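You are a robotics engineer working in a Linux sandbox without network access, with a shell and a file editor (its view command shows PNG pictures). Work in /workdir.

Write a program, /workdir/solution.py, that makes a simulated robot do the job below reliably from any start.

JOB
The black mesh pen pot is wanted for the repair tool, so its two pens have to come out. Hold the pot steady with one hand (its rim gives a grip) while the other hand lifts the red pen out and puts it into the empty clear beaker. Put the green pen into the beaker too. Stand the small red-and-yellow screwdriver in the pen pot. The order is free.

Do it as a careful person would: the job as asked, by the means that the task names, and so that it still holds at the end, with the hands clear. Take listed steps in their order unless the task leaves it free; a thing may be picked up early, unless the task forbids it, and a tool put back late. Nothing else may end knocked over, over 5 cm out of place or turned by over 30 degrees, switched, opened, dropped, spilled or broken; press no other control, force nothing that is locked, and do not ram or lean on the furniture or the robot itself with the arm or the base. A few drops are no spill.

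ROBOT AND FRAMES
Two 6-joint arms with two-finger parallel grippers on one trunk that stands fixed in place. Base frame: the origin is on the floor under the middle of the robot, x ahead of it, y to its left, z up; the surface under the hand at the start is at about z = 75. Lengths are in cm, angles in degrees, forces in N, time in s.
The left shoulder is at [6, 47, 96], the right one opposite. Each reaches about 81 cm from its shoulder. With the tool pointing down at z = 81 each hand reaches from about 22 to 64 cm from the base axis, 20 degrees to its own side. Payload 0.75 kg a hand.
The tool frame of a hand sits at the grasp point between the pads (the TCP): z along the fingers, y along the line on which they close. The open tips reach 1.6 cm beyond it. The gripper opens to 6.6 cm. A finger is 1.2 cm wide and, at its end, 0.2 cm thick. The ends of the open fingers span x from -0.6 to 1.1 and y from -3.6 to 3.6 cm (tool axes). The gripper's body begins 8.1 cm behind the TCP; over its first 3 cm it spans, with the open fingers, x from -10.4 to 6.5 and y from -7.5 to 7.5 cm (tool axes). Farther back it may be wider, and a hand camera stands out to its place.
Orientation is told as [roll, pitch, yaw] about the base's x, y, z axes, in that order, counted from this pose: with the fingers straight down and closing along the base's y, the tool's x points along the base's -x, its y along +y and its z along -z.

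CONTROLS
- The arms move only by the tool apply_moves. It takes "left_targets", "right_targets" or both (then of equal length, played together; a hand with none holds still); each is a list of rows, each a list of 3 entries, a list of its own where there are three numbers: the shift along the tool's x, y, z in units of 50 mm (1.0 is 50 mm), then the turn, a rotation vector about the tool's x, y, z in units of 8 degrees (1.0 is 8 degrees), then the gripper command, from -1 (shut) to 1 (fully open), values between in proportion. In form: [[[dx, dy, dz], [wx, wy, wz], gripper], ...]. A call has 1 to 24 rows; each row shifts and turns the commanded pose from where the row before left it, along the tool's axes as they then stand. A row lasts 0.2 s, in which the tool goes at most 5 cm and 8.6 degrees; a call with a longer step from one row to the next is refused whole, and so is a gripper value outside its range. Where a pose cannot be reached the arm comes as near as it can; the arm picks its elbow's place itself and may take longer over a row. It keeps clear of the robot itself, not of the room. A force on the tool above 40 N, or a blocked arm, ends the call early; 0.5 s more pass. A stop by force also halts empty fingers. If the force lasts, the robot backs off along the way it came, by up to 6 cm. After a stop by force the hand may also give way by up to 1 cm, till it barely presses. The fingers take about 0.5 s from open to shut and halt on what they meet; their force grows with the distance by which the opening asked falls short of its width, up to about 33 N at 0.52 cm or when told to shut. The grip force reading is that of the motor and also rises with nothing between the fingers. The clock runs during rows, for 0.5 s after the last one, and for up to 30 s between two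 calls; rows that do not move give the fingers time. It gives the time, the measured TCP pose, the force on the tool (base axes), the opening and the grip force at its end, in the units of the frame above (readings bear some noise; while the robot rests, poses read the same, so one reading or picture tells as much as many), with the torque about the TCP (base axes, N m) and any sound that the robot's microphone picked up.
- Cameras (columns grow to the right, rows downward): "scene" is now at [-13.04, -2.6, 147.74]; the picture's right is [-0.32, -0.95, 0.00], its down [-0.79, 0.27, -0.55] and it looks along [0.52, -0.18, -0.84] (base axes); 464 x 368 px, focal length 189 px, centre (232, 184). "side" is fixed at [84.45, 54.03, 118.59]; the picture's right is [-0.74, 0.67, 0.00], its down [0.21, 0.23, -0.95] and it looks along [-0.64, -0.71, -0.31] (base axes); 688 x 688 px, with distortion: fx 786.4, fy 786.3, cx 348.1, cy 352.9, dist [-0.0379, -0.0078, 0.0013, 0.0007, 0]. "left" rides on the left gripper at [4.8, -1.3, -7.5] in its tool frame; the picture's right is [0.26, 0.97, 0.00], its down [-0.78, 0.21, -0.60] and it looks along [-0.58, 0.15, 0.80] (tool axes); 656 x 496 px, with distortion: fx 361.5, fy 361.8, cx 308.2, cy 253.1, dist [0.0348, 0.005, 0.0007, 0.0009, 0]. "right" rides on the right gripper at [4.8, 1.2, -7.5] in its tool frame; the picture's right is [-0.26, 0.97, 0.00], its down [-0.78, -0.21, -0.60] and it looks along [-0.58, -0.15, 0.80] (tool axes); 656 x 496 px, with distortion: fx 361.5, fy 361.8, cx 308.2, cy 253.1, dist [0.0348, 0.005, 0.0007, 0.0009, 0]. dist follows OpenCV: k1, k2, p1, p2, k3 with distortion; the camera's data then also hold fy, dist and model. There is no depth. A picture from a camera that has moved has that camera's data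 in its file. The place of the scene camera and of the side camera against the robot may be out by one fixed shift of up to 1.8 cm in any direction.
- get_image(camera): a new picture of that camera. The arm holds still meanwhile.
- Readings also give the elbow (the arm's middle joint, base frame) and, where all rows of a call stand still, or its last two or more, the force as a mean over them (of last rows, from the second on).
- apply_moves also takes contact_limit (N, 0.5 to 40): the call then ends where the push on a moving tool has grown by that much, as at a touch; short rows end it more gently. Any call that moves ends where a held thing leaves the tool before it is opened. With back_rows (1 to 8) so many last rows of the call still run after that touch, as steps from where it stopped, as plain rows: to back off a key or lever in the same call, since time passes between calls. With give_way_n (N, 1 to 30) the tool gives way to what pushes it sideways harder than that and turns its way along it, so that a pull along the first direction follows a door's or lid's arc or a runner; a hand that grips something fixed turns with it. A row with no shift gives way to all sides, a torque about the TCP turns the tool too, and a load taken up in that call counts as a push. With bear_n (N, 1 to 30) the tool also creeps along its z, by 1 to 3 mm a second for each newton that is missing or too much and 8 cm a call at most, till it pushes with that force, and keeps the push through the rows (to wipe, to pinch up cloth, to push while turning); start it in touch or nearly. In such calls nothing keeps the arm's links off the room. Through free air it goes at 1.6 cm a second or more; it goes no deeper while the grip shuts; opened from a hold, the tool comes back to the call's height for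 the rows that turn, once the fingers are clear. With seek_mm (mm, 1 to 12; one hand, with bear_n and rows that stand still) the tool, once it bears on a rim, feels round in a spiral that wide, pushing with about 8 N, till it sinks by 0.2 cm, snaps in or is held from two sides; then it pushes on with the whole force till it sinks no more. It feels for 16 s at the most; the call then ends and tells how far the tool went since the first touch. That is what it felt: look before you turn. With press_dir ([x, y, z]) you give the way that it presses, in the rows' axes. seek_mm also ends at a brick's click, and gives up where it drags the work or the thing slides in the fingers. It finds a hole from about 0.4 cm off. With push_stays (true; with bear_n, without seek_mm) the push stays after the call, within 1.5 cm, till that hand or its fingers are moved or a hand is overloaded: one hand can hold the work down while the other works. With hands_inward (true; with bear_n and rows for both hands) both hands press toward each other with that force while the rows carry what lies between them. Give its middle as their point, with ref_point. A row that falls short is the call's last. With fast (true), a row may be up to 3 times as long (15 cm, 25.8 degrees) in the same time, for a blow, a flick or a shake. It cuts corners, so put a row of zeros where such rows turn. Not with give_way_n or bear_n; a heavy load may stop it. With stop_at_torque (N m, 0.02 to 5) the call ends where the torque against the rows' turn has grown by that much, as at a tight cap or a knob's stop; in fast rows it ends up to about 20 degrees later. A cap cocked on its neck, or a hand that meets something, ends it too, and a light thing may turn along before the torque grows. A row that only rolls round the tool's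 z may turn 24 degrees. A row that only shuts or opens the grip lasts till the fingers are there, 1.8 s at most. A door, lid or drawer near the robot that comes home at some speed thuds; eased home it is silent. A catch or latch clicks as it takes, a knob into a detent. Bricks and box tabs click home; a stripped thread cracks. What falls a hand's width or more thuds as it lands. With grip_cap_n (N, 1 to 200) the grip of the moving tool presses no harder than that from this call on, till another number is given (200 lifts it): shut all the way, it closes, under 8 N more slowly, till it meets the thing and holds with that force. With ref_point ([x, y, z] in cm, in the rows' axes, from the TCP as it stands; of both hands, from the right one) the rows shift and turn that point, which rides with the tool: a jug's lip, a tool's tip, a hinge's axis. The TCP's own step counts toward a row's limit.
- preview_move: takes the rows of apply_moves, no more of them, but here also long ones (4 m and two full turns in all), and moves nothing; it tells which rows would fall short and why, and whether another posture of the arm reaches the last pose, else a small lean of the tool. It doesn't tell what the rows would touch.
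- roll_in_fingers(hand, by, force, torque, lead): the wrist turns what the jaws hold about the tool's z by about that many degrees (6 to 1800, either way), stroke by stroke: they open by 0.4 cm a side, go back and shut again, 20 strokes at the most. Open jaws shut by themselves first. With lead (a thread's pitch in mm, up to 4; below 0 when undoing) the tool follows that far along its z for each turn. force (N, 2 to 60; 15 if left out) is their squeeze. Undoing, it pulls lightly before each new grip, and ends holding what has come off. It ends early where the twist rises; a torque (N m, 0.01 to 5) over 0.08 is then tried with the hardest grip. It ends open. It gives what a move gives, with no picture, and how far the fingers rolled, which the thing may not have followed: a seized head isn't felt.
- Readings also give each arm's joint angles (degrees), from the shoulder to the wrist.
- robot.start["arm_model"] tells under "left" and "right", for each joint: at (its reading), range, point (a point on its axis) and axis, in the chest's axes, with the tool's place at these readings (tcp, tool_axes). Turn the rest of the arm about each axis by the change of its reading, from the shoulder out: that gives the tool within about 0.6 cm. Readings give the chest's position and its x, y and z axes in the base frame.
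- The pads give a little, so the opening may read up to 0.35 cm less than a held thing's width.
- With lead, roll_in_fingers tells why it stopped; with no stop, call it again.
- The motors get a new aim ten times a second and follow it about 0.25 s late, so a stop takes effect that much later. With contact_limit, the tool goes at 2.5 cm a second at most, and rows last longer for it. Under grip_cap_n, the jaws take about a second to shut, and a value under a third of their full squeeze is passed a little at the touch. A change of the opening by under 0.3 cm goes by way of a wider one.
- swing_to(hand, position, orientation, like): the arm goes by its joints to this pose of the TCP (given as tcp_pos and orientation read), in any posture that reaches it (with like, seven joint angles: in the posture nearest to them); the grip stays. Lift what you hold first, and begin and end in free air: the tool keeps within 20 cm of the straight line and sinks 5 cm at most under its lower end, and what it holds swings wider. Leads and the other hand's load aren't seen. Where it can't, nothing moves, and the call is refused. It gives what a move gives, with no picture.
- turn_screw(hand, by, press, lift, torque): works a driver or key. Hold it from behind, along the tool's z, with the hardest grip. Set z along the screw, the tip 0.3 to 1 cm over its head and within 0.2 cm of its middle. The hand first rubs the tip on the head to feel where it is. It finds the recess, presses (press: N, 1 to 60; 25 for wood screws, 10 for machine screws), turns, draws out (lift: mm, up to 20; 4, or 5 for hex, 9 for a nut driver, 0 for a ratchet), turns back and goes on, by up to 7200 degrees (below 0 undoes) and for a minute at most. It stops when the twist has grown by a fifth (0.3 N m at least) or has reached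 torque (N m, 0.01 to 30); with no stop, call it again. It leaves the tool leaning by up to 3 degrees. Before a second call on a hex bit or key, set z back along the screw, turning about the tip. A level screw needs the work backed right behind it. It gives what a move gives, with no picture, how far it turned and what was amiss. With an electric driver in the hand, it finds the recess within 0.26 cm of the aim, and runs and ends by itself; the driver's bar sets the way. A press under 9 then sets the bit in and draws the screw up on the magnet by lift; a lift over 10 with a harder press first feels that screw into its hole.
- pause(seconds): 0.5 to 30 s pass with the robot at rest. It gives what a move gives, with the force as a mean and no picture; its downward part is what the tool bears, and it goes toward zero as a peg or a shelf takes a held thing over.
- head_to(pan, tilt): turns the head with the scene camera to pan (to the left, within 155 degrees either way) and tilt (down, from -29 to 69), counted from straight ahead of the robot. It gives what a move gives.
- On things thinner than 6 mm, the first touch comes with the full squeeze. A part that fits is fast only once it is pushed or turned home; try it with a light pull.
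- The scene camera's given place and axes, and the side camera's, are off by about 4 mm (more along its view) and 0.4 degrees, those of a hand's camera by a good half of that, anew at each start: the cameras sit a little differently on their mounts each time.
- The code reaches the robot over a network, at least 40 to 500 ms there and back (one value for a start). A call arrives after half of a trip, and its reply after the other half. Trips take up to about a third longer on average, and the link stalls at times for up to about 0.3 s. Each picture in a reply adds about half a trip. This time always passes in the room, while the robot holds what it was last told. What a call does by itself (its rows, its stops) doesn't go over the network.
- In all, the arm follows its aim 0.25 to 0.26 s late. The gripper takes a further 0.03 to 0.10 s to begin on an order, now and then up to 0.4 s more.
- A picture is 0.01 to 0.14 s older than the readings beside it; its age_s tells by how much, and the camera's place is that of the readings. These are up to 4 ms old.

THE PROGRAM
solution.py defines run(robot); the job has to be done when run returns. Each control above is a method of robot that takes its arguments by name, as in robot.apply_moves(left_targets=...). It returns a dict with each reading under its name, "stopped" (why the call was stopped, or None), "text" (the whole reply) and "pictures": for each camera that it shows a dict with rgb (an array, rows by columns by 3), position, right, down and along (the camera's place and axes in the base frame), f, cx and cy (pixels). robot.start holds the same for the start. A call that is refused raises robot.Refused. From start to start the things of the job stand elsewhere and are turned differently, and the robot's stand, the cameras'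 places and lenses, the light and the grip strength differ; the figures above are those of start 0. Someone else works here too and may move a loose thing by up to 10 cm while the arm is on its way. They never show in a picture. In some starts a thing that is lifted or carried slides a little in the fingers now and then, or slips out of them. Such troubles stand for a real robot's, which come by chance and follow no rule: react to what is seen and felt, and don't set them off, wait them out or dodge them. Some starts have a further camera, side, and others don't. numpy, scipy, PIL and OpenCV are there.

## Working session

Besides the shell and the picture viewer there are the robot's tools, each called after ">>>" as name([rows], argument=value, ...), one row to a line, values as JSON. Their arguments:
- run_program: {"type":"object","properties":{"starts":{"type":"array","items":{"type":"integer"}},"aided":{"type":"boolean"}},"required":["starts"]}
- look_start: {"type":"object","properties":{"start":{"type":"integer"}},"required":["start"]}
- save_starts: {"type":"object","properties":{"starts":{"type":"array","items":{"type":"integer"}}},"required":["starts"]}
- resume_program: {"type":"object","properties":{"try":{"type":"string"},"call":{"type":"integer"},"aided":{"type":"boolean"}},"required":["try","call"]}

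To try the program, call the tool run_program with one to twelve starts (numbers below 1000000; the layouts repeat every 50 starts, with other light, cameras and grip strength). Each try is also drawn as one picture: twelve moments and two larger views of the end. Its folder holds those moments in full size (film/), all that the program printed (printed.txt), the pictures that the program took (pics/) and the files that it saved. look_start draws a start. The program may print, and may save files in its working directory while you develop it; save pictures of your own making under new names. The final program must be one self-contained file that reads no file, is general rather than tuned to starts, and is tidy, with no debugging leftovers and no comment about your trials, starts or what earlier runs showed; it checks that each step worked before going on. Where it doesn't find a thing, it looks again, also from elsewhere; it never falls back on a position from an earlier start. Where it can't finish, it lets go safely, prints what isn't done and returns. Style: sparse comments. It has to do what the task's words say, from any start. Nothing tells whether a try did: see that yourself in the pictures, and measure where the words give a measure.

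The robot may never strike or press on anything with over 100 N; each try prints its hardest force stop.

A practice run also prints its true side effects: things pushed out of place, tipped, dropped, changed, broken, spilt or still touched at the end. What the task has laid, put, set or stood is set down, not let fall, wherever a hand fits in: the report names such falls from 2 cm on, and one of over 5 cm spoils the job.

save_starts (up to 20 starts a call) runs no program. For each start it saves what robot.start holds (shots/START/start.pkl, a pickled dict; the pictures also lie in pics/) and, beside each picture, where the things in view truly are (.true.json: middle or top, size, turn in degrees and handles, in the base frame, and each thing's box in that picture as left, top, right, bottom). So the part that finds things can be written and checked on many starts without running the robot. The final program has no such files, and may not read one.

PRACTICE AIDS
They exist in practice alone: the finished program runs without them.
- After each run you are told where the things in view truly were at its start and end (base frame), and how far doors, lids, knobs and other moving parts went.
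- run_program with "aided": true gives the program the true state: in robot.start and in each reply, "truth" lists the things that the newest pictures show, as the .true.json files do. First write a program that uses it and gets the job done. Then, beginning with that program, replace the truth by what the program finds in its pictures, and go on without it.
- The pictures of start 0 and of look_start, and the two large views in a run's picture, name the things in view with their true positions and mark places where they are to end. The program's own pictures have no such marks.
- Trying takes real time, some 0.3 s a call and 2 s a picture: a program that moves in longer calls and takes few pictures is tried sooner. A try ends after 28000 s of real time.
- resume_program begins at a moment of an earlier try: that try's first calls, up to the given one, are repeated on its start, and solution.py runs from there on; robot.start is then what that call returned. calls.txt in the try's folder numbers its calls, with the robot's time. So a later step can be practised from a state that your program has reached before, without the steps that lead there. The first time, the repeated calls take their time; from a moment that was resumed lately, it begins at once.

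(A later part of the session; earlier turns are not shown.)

View /tmp/m.png

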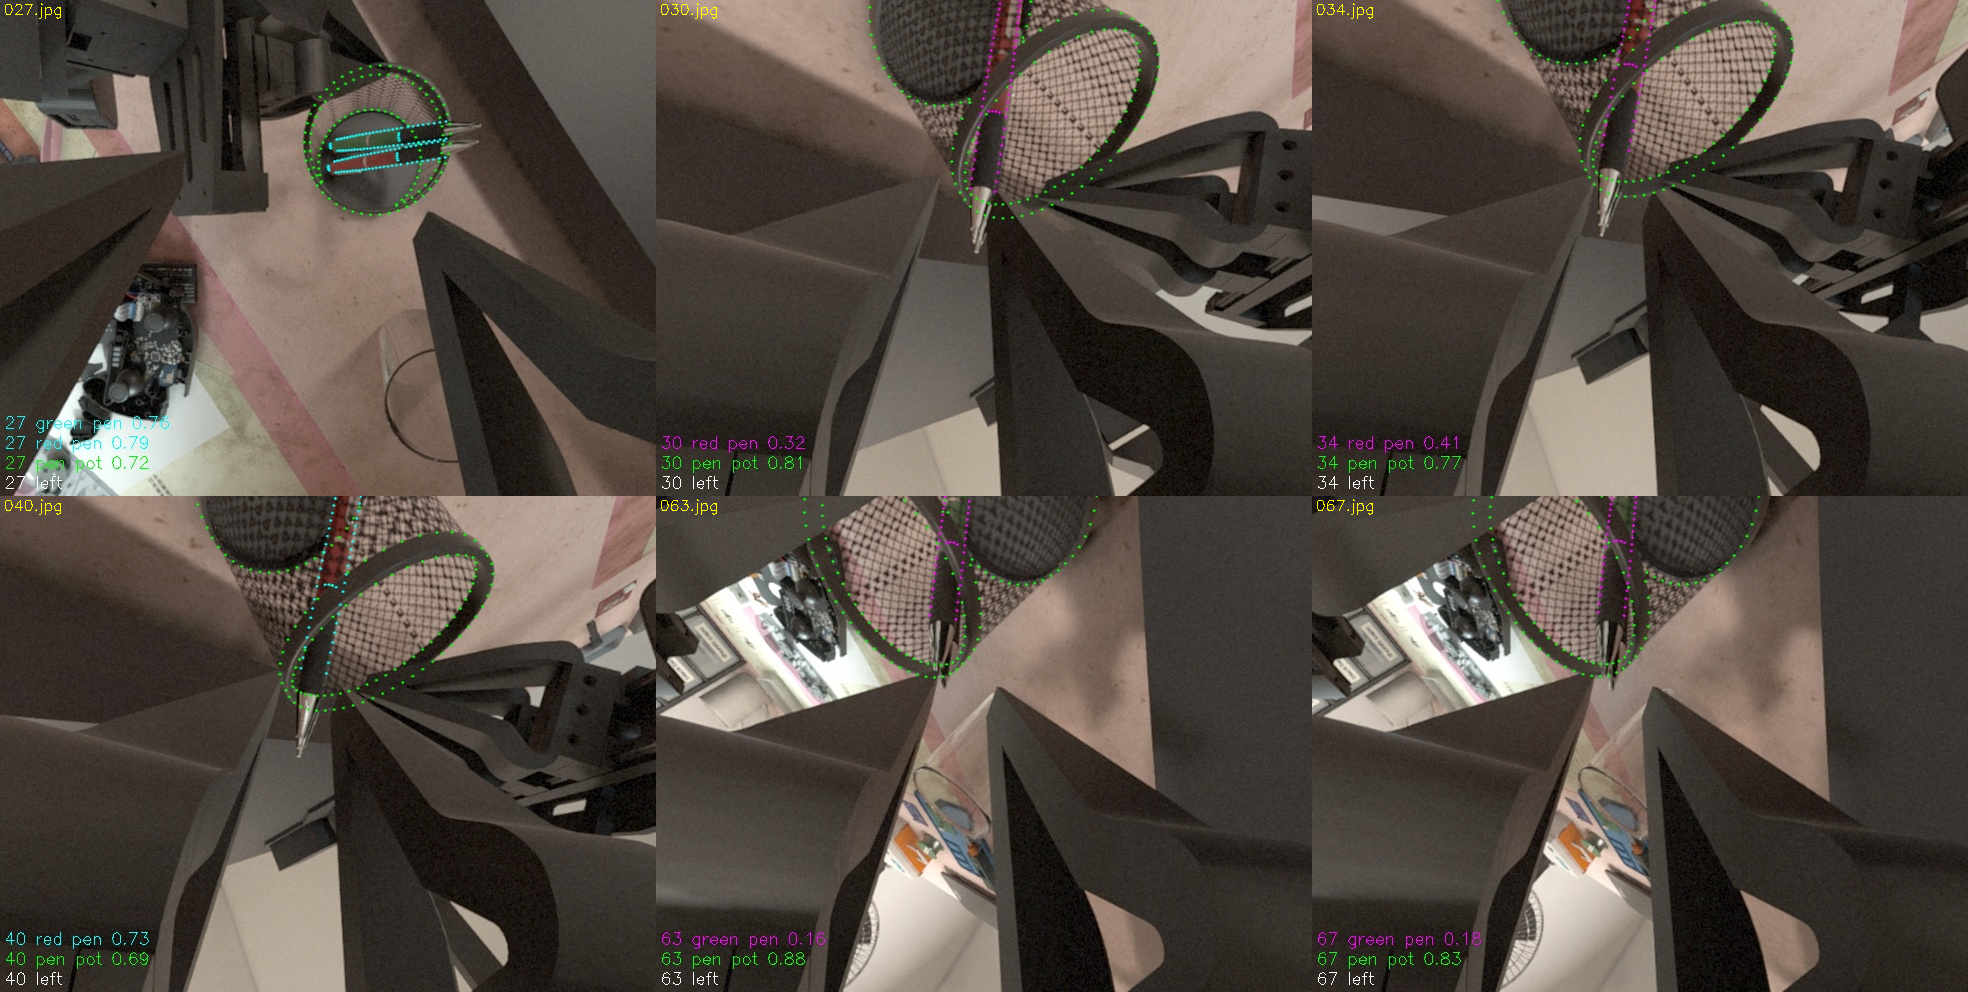

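```bash
cd /workdir; wc -l src/*.py; cat src/a_base.py src/b_arm.py
```

```text
   94 src/a_base.py
  173 src/b_arm.py
  164 src/d_view.py
   77 src/e_vessel.py
  154 src/f_rod.py
  251 src/g_plan.py
  130 src/h_look.py
  255 src/i_job.py
 1298 total
"""Move two pens from the mesh pot to the beaker, then stand the screwdriver in the pot.

Lengths are in cm and angles in radians. The arms' readings are only roughly true, so every
grasp and every placing is aimed by fitting a model of the thing to the hand camera's picture.
"""
import cv2
import numpy as np
from numpy.linalg import norm
from scipy.linalg import block_diag
from scipy.spatial.transform import Rotation

DEG = np.pi / 180
UP = np.array([0.0, 0.0, 1.0])
TABLE = 75.0
STAND_FRONT, STAND_TOP = 17.0, 83.5
CLUTTER_FRONT, CLUTTER_TOP = 38.0, 78.7
FULL_GAP = 6.6
RNG = np.random.default_rng(0)


class Trouble(Exception):
    """A step did not work out."""


class NoRoom(Trouble):
    """No free pose or way was found."""


def unit(v):
    v = np.asarray(v, float)
    return v / np.maximum(norm(v, axis=-1, keepdims=True), 1e-9)


def dot(a, b):
    return np.sum(a * b, axis=-1)


def turned(R, v):
    return np.einsum("...ij,...j->...i", R, v)


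def inverse(R):
    return np.swapaxes(R, -1, -2)


def rotation(vector):
    vector = np.asarray(vector, float)
    return Rotation.from_rotvec(vector.reshape(-1, 3)).as_matrix().reshape(vector.shape + (3,))


def rotvec(R):
    return Rotation.from_matrix(R).as_rotvec()


def about(axis, angle):
    return rotation(np.multiply.outer(angle, np.eye(3)[axis]))


def frame(z, x):
    z = unit(z)
    y = unit(np.cross(z, x))
    return np.stack(np.broadcast_arrays(np.cross(y, z), y, z), -1)


def heading(azimuth, lean=np.pi / 2):
    """The unit vector that leans from the vertical toward an azimuth."""
    parts = np.cos(azimuth) * np.sin(lean), np.sin(azimuth) * np.sin(lean), np.cos(lean)
    return np.stack(np.broadcast_arrays(*parts), -1)


def angle_between(a, b):
    return np.arccos(np.clip(dot(unit(a), unit(b)), -1, 1))


def outside(a, b):
    """Signed distance from the corner region a < 0, b < 0."""
    return np.hypot(np.maximum(a, 0), np.maximum(b, 0)) + np.minimum(np.maximum(a, b), 0)


def shortfall(value, wanted):
    return np.maximum(wanted - value, 0)


def distances(a, b):
    square = dot(a, a)[..., :, None] + dot(b, b)[..., None, :] - 2 * a @ inverse(b)
    return np.sqrt(np.maximum(square, 0))


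def azimuths(n):
    return RNG.uniform(0, 2 * np.pi, n)


def disc(n, radius):
    return heading(azimuths(n)) * radius * np.sqrt(RNG.uniform(size=(n, 1)))
# ---------------------------------------------------------------- arms

# Spheres (x, y, z, radius) in the tool frame: camera housing, hand camera, wrist and rail.
HAND_BODY = np.array(
    [[x, y, z, 1.9] for x, z in ((-9.2, -11.2), (-7.2, -12.2)) for y in (-1, 1)]
    + [[-4.7, 0, -12.8, 1.7], [5.3, -1.3, -8.1, 1.1], [5.3, 1.3, -8.1, 1.1]]
    + [[-0.4, 0, -12, 3.2], [0, 0, -16, 3.2], [0, 0, -20, 3.6]]
    + [[0, y, -9.2, 2.0] for y in np.linspace(-6.1, 6.1, 6)]
    + [[x, y, -10.2, 1.3] for x in (-2, 2) for y in (-3, 3)])
FINGER = np.array([
    [0.3, 0.2, 1.1, 0.65], [0.2, 0.4, 0.1, 0.85], [0.1, 0.8, -1.2, 1.15], [-0.9, 1.3, -2.8, 1.1],
    [0.8, 1.3, -2.8, 1.1], [-1.4, 1.7, -4.8, 1.5], [1.4, 1.7, -4.8, 1.5], [0, 1.7, -6.8, 2.1]])
FOREARM, HOUSING, FINGERS_AND_LOAD = slice(0, 7), slice(11, 15), slice(11 + len(HAND_BODY), None)
TIP = np.array([0.3, 0.0, 1.67])
# How far friction lets each joint trail its command, and what each cm of outreach adds.
PLAY = np.array([0.03, 0.3, 0.3, 0.2, 0.2, 0.1]) * DEG
PLAY_PER_CM = np.array([0, 0.016, 0, 0, 0, 0]) * DEG
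EFFORT = np.array([1, 1, 1, 0.6, 0.5, 0.35])


def finger_frame(p, R, gap, points):
    """How far points lie beyond the fingers' edges, their pads and their tips."""
    x, y, z = np.moveaxis((points - p[..., None, :]) @ R - TIP, -1, 0)
    return 0.96 * np.maximum(x - 0.5 + 0.21 * z, -x - 0.5 + 0.35 * z), abs(y) - gap / 2, z


def finger_room(p, R, gap, spheres):
    """Clearance between the two wedge-shaped fingers and some spheres."""
    x, y, z = finger_frame(p, R, gap, spheres[:, :3])
    through = np.maximum(-0.097 * z - y, 0.93 * (y - 0.27 + 0.4 * z))
    return (outside(outside(x, through), z) - spheres[:, 3]).min(-1)


def bite(p, R, gap, points):
    """How deep the best placed of some points lies in the space that the fingers close on."""
    x, y, z = finger_frame(p, R, gap, points)
    return -outside(outside(x, y - 0.13), z).min(-1)


class Arm:
    """Kinematics, shape and motion of one arm."""

    def __init__(self, robot, name):
        self.robot, self.name = robot, name
        model = robot.start["arm_model"][name]
        points = np.array(model["point"])
        self.shoulder = points[1] + robot.start["chest position"]
        sign = np.sign(model["axis"][0][2])
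        self.signs = np.array([sign, 1, 1, sign, 1, sign])
        self.limits = np.delete(model["range"], 2, 0) * DEG
        self.limits[4, 0] = 10 * DEG
        self.upper, self.fore = norm(points[3] - points[1]), norm(points[5] - points[3])
        self.length = norm(model["tcp"] - points[5])
        self.crook = np.arctan2(*np.array([[1, 0, 0], [0, 0, 1]]) @ about(
            2, -sign * model["at"][0] * DEG) @ (points[3] - points[1])) - model["at"][1] * DEG
        self.read(robot.start)
        self.command = self.p, self.R
        self.slack = np.zeros(6)
        self.tilt = np.zeros(3)
        self.opening = FULL_GAP
        self.load = self.way_out = None

    def read(self, reply):
        self.p = np.array(reply[self.name + "_tcp_pos"], float)
        self.R = Rotation.from_euler(
            "xyz", reply[self.name + "_orientation"], degrees=True).as_matrix() * [-1, 1, -1]
        self.gap = reply[self.name + "_finger_gap"]
        self.q = self.solve(self.p, self.R)

    def forward(self, q):
        """TCP, tool axes, elbow and wrist at joint angles q."""
        q = np.moveaxis(q, -1, 0)
        elbow = self.shoulder + self.upper * heading(q[0], q[1] + self.crook)
        wrist = elbow + self.fore * heading(q[0], q[1] + q[2])
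        R = about(2, q[0]) @ about(1, q[1] + q[2]) @ about(2, q[3])
        R = R @ about(1, q[4]) @ about(2, q[5])
        return wrist + self.length * R[..., 2], R, elbow, wrist

    def solve(self, p, R):
        w = p - self.length * R[..., 2] - self.shoulder
        cosine = (dot(w, w) - self.upper ** 2 - self.fore ** 2) / (2 * self.upper * self.fore)
        bend = np.arccos(np.clip(cosine, -1, 1))
        waist = np.arctan2(w[..., 1], w[..., 0])
        lift = np.arctan2(norm(w[..., :2], axis=-1), w[..., 2]) - np.arctan2(
            self.fore * np.sin(bend), self.upper + self.fore * np.cos(bend))
        M = inverse(about(2, waist) @ about(1, lift + bend)) @ R
        return np.stack([waist, lift - self.crook, bend + self.crook,
                         np.arctan2(M[..., 1, 2], M[..., 0, 2]),
                         np.arccos(np.clip(M[..., 2, 2], -1, 1)),
                         np.arctan2(M[..., 2, 1], -M[..., 2, 0])], -1)

    def leeway(self, q):
        """How far the posture is from a joint's end, a straight wrist or full stretch."""
        ends = np.minimum(q - self.limits[:, 0], self.limits[:, 1] - q).min(-1) - 6 * DEG
        return np.minimum(ends, q[..., 2] - self.crook - 18 * DEG)

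    def spheres(self, q, gap=None):
        """Centres and radii: links, body of the hand, fingers, load."""
        p, R, elbow, wrist = self.forward(q)
        finger = FINGER + [0, (self.gap if gap is None else gap) / 2, 0, 0]
        load = [self.load.spheres()] if self.load else []
        local = np.vstack([HAND_BODY, finger, finger * [1, -1, 1, 1]] + load)
        hand = p[..., None, :] + local[:, :3] @ inverse(R)
        t = np.linspace(0.15, 1, 7)[:, None]
        fore = wrist[..., None, :] * (1 - t) + elbow[..., None, :] * t
        upper = elbow[..., None, :] * (1 - t[::2]) + self.shoulder * t[::2]
        return np.concatenate([fore, upper, hand], -2), np.r_[[3.8] * 7, [5] * 4, local[:, 3]]

    def send(self, poses, opening=None, rest=2, **options):
        """Lead the commanded pose through the poses."""
        self.opening = self.opening if opening is None else opening
        grip = float(np.clip(2 * self.opening / FULL_GAP - 1, -1, 1))
        rows, (p0, R0) = [], self.command
        for p, R in poses + [poses[-1] if poses else self.command] * rest:
            turn = rotvec(R0.T @ R) / (8 * DEG)
            rows.append([(R0.T @ (p - p0) / 5).tolist(), turn.tolist(), grip])
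            p0, R0 = p, R
        for first in range(0, len(rows), 24):
            targets = {self.name + "_targets": rows[first:first + 24]}
            reply = self.robot.apply_moves(**targets, **options)
            self.read(reply)
            if reply["stopped"] or "out of reach" in reply["text"]:
                self.command, self.slack = (self.p, self.R), np.zeros(6)
                raise Trouble(f"the {self.name} arm stopped: {reply['stopped'] or 'out of reach'}")
        self.command = p0, R0

    def lead(self, postures, opening=None):
        """Go through postures, aiming past each by the joints' play."""
        bias = self.solve(*self.command) - self.q - self.slack
        aims, last = [], self.q
        for q in postures:
            moving = abs(q - last) > np.where((q - last) * self.slack > 0, 1e-6, 0.08 * DEG)
            play = PLAY + PLAY_PER_CM * norm((self.forward(q)[3] - self.shoulder)[:2])
            self.slack = np.where(moving, np.sign(q - last) * play, self.slack)
            last = np.where(moving, q, last)
            aims.append(last + bias + self.slack)
        self.send(list(zip(*self.forward(np.array(aims))[:2])), opening)

    def follow(self, corners, opening=None):
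        """Go straight in joint space from one posture to the next."""
        postures, q = [], self.q
        for goal in corners:
            p, R = self.forward(np.linspace(q, goal, 21))[:2]
            shift = norm(np.diff(p, axis=0), axis=1).max() / (2.0 if self.load else 3.0)
            turn = max(norm(rotvec(inverse(R[:-1]) @ R[1:]), axis=1).max(), max(abs(goal - q)) / 20)
            count = int(20 * max(shift, turn / (5.5 * DEG))) + 1
            postures += list(np.linspace(q, goal, count + 1)[1:])
            q = goal
        self.lead(postures, opening)

    def glide(self, p, R, step=1.0, opening=None):
        """Go along a straight line."""
        turn = rotvec(R @ self.R.T)
        count = int(max(norm(p - self.p) / step, norm(turn) / (4 * DEG))) + 1
        t = np.arange(1, count + 1)[:, None] / count
        self.lead(self.solve(self.p + t * (p - self.p), rotation(t * turn) @ self.R), opening)

    def settle(self, p, R, step=1.0, tries=3):
        for _ in range(tries):
            if norm(p - self.p) > 0.17:
                self.glide(p, R, step)

    def raised(self, q, height):
        """The posture in which the shoulder alone has raised the hand."""
        return q - np.eye(6)[1] * height / norm((self.forward(q)[0] - self.shoulder)[:2])

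    def heave(self, height, step=0.15):
        """Raise or lower the hand slowly by one joint, so that no other's play comes in."""
        count = int(abs(height) / step) + 1
        self.lead(np.linspace(self.q, self.raised(self.q, height), count + 1)[1:])

    def grip(self, opening, force=200):
        self.send([], opening, rest=6, grip_cap_n=force)
```

```bash
cd /workdir; cat src/d_view.py src/e_vessel.py
```

```text
# ---------------------------------------------------------------- pictures

HIDDEN, DARK, RED, GREEN, YELLOW = range(-1, 4)
TINT = {DARK: 0.6, RED: 0.45, GREEN: 0.22, YELLOW: 0.45}
WIRE, FLOOR = 0.17, 0.35

# Edges of one finger in the tool frame, y counted from its pad at the tip.
FINGER_EDGES = np.array([
    [[-0.25, 0.016, 1.53], [-1.839, 0.452, -3.0]],
    [[-0.05, 0.002, 1.674], [0.6, 0.002, 1.674]],
    [[0.857, 0.425, 1.3], [1.554, 1.756, -2.0]]])
FINGER_BLADE = np.array(
    [[x, y, 1.67] for x in (-0.2, 0.8) for y in (0, 0.28)]
    + [[x, y, -4.3] for x in (-2.3, 2.05) for y in (0.58, 2.7)]
    + [[x, y, -7.0] for x in (-2.8, 2.0) for y in (0.65, 2.8)])
FINGER_KNUCKLE = np.array([[1.9 + 1.05 * np.cos(a), y, -5.3 + 1.05 * np.sin(a)]
                           for a in np.arange(12) * 30 * DEG for y in (0.6, 2.8)])


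class View:
    """A picture of a hand camera, placed by the arm's readings."""

    def __init__(self, picture, arm, other=None):
        self.picture, self.q, self.R = picture, arm.q, arm.R
        self.axes = np.array([picture["right"], picture["down"], picture["along"]])
        self.p = picture["position"] - arm.R @ arm.lens
        self.eye = self.p + arm.R @ arm.eye
        rgb = picture["rgb"].astype(np.float32)
        rgb *= 130 / max(np.percentile(rgb, 85), 30)
        self.rgb, self.cache = rgb, {}
        r, g, b = np.moveaxis(np.log(cv2.GaussianBlur(rgb, (0, 0), 0.8) + 12), -1, 0)
        self.maps = np.stack([-np.sqrt(rgb.max(-1)) / 4, r - g, g - (r + b) / 2, g - b])
        self.levels = np.r_[-2.3, np.median(self.maps[1:], axis=(1, 2))]
        hidden = np.zeros(rgb.shape[:2], np.uint8)
        for part in (FINGER_BLADE, FINGER_KNUCKLE):
            for side in (1, -1):
                corners = self.p + ((part + [0, arm.gap / 2, 0]) * [1, side, 1]) @ self.R.T
                cv2.fillConvexPoly(hidden, cv2.convexHull(self.pixels(corners).astype(np.int32)), 1)
        for centre, radius in zip(*other.spheres(other.q)) if other else ():
            depth = (centre - self.eye) @ self.axes[2]
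            if depth > 0.5 * norm(centre - self.eye):
                size = int(picture["f"] * (radius + 0.3) / depth)
                cv2.circle(hidden, self.pixels(centre).astype(int).tolist(), size, 1, -1)
        self.free = 1 - cv2.dilate(hidden, np.ones((9, 9), np.uint8)).astype(np.float32)

    def pixels(self, points, tilt=None):
        """Where points appear when the hand truly is turned by `tilt` from its reading."""
        if tilt is not None:
            points = self.p + (points - self.p) @ rotation(tilt)
        x, y, z = np.moveaxis((points - self.eye) @ self.axes.T, -1, 0)
        z = np.maximum(z, 0.3 * np.hypot(x, y) + 1e-6)
        x, y, pic = x / z, y / z, self.picture
        k1, k2, p1, p2 = pic.get("dist", np.zeros(5))[:4]
        r = np.minimum(x * x + y * y, 1.5)
        gain = 1 + k1 * r + k2 * r * r + 2 * (p1 * y + p2 * x)
        return np.stack([pic["cx"] - 0.5 + pic["f"] * (x * gain + p2 * r),
                         pic["cy"] - 0.5 + pic.get("fy", pic["f"]) * (y * gain + p1 * r)], -1)

    def spots(self, uv, level):
        """Where the pixels' rays meet a level plane."""
        xy = (uv + 0.5 - [self.picture["cx"], self.picture["cy"]]) / self.picture["f"]
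        xy /= 1 + self.picture.get("dist", [0])[0] * dot(xy, xy)[:, None]
        rays = xy @ self.axes[:2] + self.axes[2]
        return self.eye + rays * (level - self.eye[2]) / np.minimum(rays[:, 2:], -1e-3)

    def true_eye(self, tilt):
        return self.p + rotation(tilt) @ (self.eye - self.p)

    def scale(self, point):
        return self.picture["f"] / norm(point - self.eye)

    def slopes(self, blur, wires=0):
        """Gradients of the maps; dark lines thinner than `wires` pixels are wiped out first."""
        key = round(blur * 2) / 2, int(wires / 2) * 2 + 1
        if key not in self.cache:
            brush = cv2.getStructuringElement(cv2.MORPH_ELLIPSE, (key[1], key[1]))
            maps = [cv2.morphologyEx(self.maps[DARK], cv2.MORPH_OPEN, brush), *self.maps[1:]]
            self.cache[key] = [np.dstack(np.gradient(cv2.GaussianBlur(m, (0, 0), key[0]))[::-1])
                               * np.float32(np.hypot(key[0], 1)) for m in maps]
        return self.cache[key]


def sample(image, uv):
    flat = uv.reshape(-1, 2).astype(np.float32)
    sheet = np.resize(flat, (len(flat) // 512 + 1, 512, 2))
    values = cv2.remap(image, sheet, None, cv2.INTER_LINEAR)
    return values.reshape(-1, *image.shape[2:])[:len(flat)].reshape(uv.shape[:-1] + image.shape[2:])


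def drawn(view, points, inward, tilt=None):
    uv = view.pixels(points, tilt)
    return uv, unit(view.pixels(points + 0.02 * inward, tilt) - uv)


def fit_outline(outline, slopes, free, x, prior, cov, reaches, noise=3.0):
    """Pull an outline onto the picture's edges.

    outline(x) gives pixels, their inward normals and the map that rises inward at each.
    Returns the parameters, their covariance, and the numbers of matched and visible points.
    """
    stiffness, x = np.linalg.inv(cov), np.array(x, float)
    for reach in reaches:
        uv, normal, channel = outline(x)
        offsets = np.arange(-reach - 0.5, reach + 0.6, 0.25)
        probes = uv[:, None] + offsets[:, None] * normal[:, None]
        rise = np.zeros(probes.shape[:2])
        for c in set(channel) - {HIDDEN}:
            pick = channel == c
            slope = sample(slopes[c], probes[pick])
            across = dot(slope, normal[pick, None, ::-1] * [1, -1])
            rise[pick] = dot(slope, normal[pick, None]) - 0.7 * abs(across)
        best = np.argmax(rise * np.exp(-0.5 * (offsets / reach) ** 2), axis=1)
        strength = np.clip(rise[np.arange(len(uv)), best] / 0.04 - 0.25, 0, 1)
        edge = uv + offsets[best, None] * normal
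        visible = (np.minimum(sample(free, edge), sample(free, uv)) > 0.99) & (channel != HIDDEN)
        J = np.stack([dot(outline(x + 1e-4 * e)[0] - uv, normal) / 1e-4 for e in np.eye(len(x))], 1)
        miss = offsets[best]
        for _ in range(3):
            weight = visible * strength / (1 + (2.5 * miss / reach) ** 2) / noise ** 2
            H = J.T @ (J * weight[:, None]) + stiffness
            step = np.linalg.solve(H, J.T @ (weight * offsets[best]) + stiffness @ (prior - x))
            miss = offsets[best] - J @ step
        x += step
    matched = visible * strength * (abs(miss) < 0.6 * reaches[-1])
    return x, np.linalg.inv(H), matched.sum(), visible.sum()


def best_shift(field, uv, normal, reach):
    """The best shift of an outline over a gradient field padded by `reach`, and its score."""
    size = 2 * reach + 1
    score = np.zeros((size, size), np.float32)
    for (u, v), (a, b) in zip(np.round(uv).astype(int).tolist(), normal.tolist()):
        if 0 <= u <= field.shape[2] - size and 0 <= v <= field.shape[1] - size:
            score += a * field[0, v:v + size, u:u + size] + b * field[1, v:v + size, u:u + size]
    _, top, _, place = cv2.minMaxLoc(score)
    return np.array(place) - reach, top


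def calibrate(arm, picture):
    """Find where the camera sits on the hand from the outline of the open fingers."""
    arm.eye = arm.lens = arm.R.T @ (picture["position"] - arm.p)
    view = View(picture, arm)
    arm.sight = view.axes @ arm.R
    points, inward = [], []
    for side in (1, -1):
        for (a, b), count in zip(FINGER_EDGES, (24, 8, 20)):
            points.append((np.linspace(a, b, count) + [0, arm.gap / 2, 0]) * [1, side, 1])
            normal = unit(np.cross((b - a) * [1, side, 1], points[-1] - arm.eye))
            core = [0.2, side * (arm.gap / 2 + 0.7), 0] - points[-1]
            inward.append(normal * np.sign(dot(normal, core))[:, None])
    points, inward = np.vstack(points), np.vstack(inward) @ arm.R.T

    def outline(shift):
        uv, normal = drawn(view, arm.p + (points - shift[..., None, :]) @ arm.R.T, inward)
        return uv, normal, np.full(len(points), DARK)

    shifts = RNG.normal(0, 0.28, (4000, 3))
    uv, normal, _ = outline(shifts)
    rise = dot(sample(view.slopes(3)[DARK], uv), normal)
    start = shifts[np.argmax(np.minimum(rise, 0.25).sum(1))]
    shift, _, matched, _ = fit_outline(outline, view.slopes(1), np.ones_like(view.free), start,
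                                       np.zeros(3), np.eye(3) * 0.25 ** 2, (8, 4, 2.5, 2.5), 2.0)
    arm.eye = arm.lens + shift
    return matched / len(points) > 0.55
class Vessel:
    """A round vessel: its dark rings are (radius, height, half width, half height)."""

    def __init__(self, name, rim, base, bore, wires):
        self.name, self.rim, self.base, self.bore, self.wires = name, rim, base, bore, wires
        self.radius, self.height = rim[0] + rim[2], rim[1] + rim[3]
        self.foot = self.cov = None

    def spheres(self):
        radius = (self.radius - self.bore) / 2
        ring = (self.bore + radius) * heading(np.arange(60) * 6 * DEG)
        return np.c_[self.foot + ring + (self.height - radius) * UP, np.full(60, radius)]

    def outline(self, view, x):
        """Edge pixels for the foot's place x[:3] and the hand's tilt x[3:]."""
        foot, eye = x[:3], view.true_eye(x[3:]) - x[:3]
        radial = heading(np.arange(48) * 7.5 * DEG)
        rings = [(self.rim, 1), (self.rim, -1)] + [(self.base, 1)] * bool(self.base)
        points, inward, hidden = [], [], []
        for ring, side in rings:
            centre = ring[0] * radial + ring[1] * UP
            normal = side * unit(np.cross(centre - eye, np.cross(UP, radial)))
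            thickness = norm([ring[2] * dot(normal, radial), ring[3] * normal[:, 2]], 1.3, axis=0)
            points.append(centre + normal * thickness[:, None])
            inward.append(-normal)
            hidden.append(np.zeros(len(radial), bool))
            if self.base:
                radius, height, a, b = self.base if ring is self.rim else self.rim
                ray = (points[-1] - eye) / np.minimum(points[-1] - eye, -0.1)[:, 2:]
                beyond = norm((eye + ray * (height - eye[2]))[:, :2], axis=1) - radius
                band = a + b * norm(ray[:, :2], axis=1)
                hidden[-1] = (beyond if ring is self.rim else abs(beyond)) < band
        uv, normal = drawn(view, foot + np.vstack(points), np.vstack(inward), x[3:])
        return uv, normal, np.where(np.concatenate(hidden), HIDDEN, DARK)

    def shown(self, view, tilt):
        """How many points of the outline a picture ought to show."""
        uv, _, channel = self.outline(view, np.r_[self.foot, tilt])
        return sample(view.free, uv) @ (channel == DARK)

    def fit(self, view, prior, cov, guesses=None):
        """The best fit in a picture: parameters, covariance and how much of it was seen."""
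        def outline(x):
            return self.outline(view, x)

        def mouth(x):
            return view.pixels(x[:3] + self.height * UP, x[3:])

        if guesses is None:
            guesses = np.vstack([prior, RNG.multivariate_normal(prior, cov, 40)])
        scale = view.scale(np.median(guesses, axis=0)[:3] + self.height * UP)
        reach, grain = int(np.clip(2.5 * scale, 20, 36)), np.clip(scale / 18, 0.6, 1.5)
        slope = view.slopes(1.5 * grain, self.wires * scale)[DARK]
        field = np.moveaxis(slope, -1, 0) * view.free / (norm(slope, axis=-1) + 0.03)
        field = np.pad(field, [(0, 0), (reach, reach), (reach, reach)])
        stiffness, starts = np.linalg.inv(cov), []
        for x in guesses:
            uv, normal, channel = outline(x)
            shift, score = best_shift(field, uv[channel == DARK], normal[channel == DARK], reach)
            J = np.stack([(mouth(x + 1e-4 * e) - mouth(x)) / 1e-4 for e in np.eye(6)], 1)
            x = x + cov @ J.T @ np.linalg.solve(J @ cov @ J.T + 0.01 * np.eye(2), shift)
            starts.append((score - 0.3 * (x - prior) @ stiffness @ (x - prior), x))
        starts = [x for _, x in sorted(starts, key=lambda start: -start[0])[:10]]
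        slopes = view.slopes(1, self.wires * scale)
        fits = [fit_outline(outline, slopes, view.free, x, prior, cov,
                            grain * np.array([7, 5, 3.5, 2.5, 2.5])) for x in starts + [prior]]
        x, cov, matched, visible = max(
            fits, key=lambda f: f[2] - 0.5 * (f[0] - prior) @ stiffness @ (f[0] - prior))
        return x, cov, matched / max(visible, 50)


def pen_pot():
    return Vessel("pen pot", (3.85, 9.45, 0.14, 0.35), (3.88, 0.53, 0.12, 0.53), 3.63, WIRE)


def beaker():
    return Vessel("beaker", (3.45, 9.35, 0.09, 0.14), None, 3.15, 0)
```

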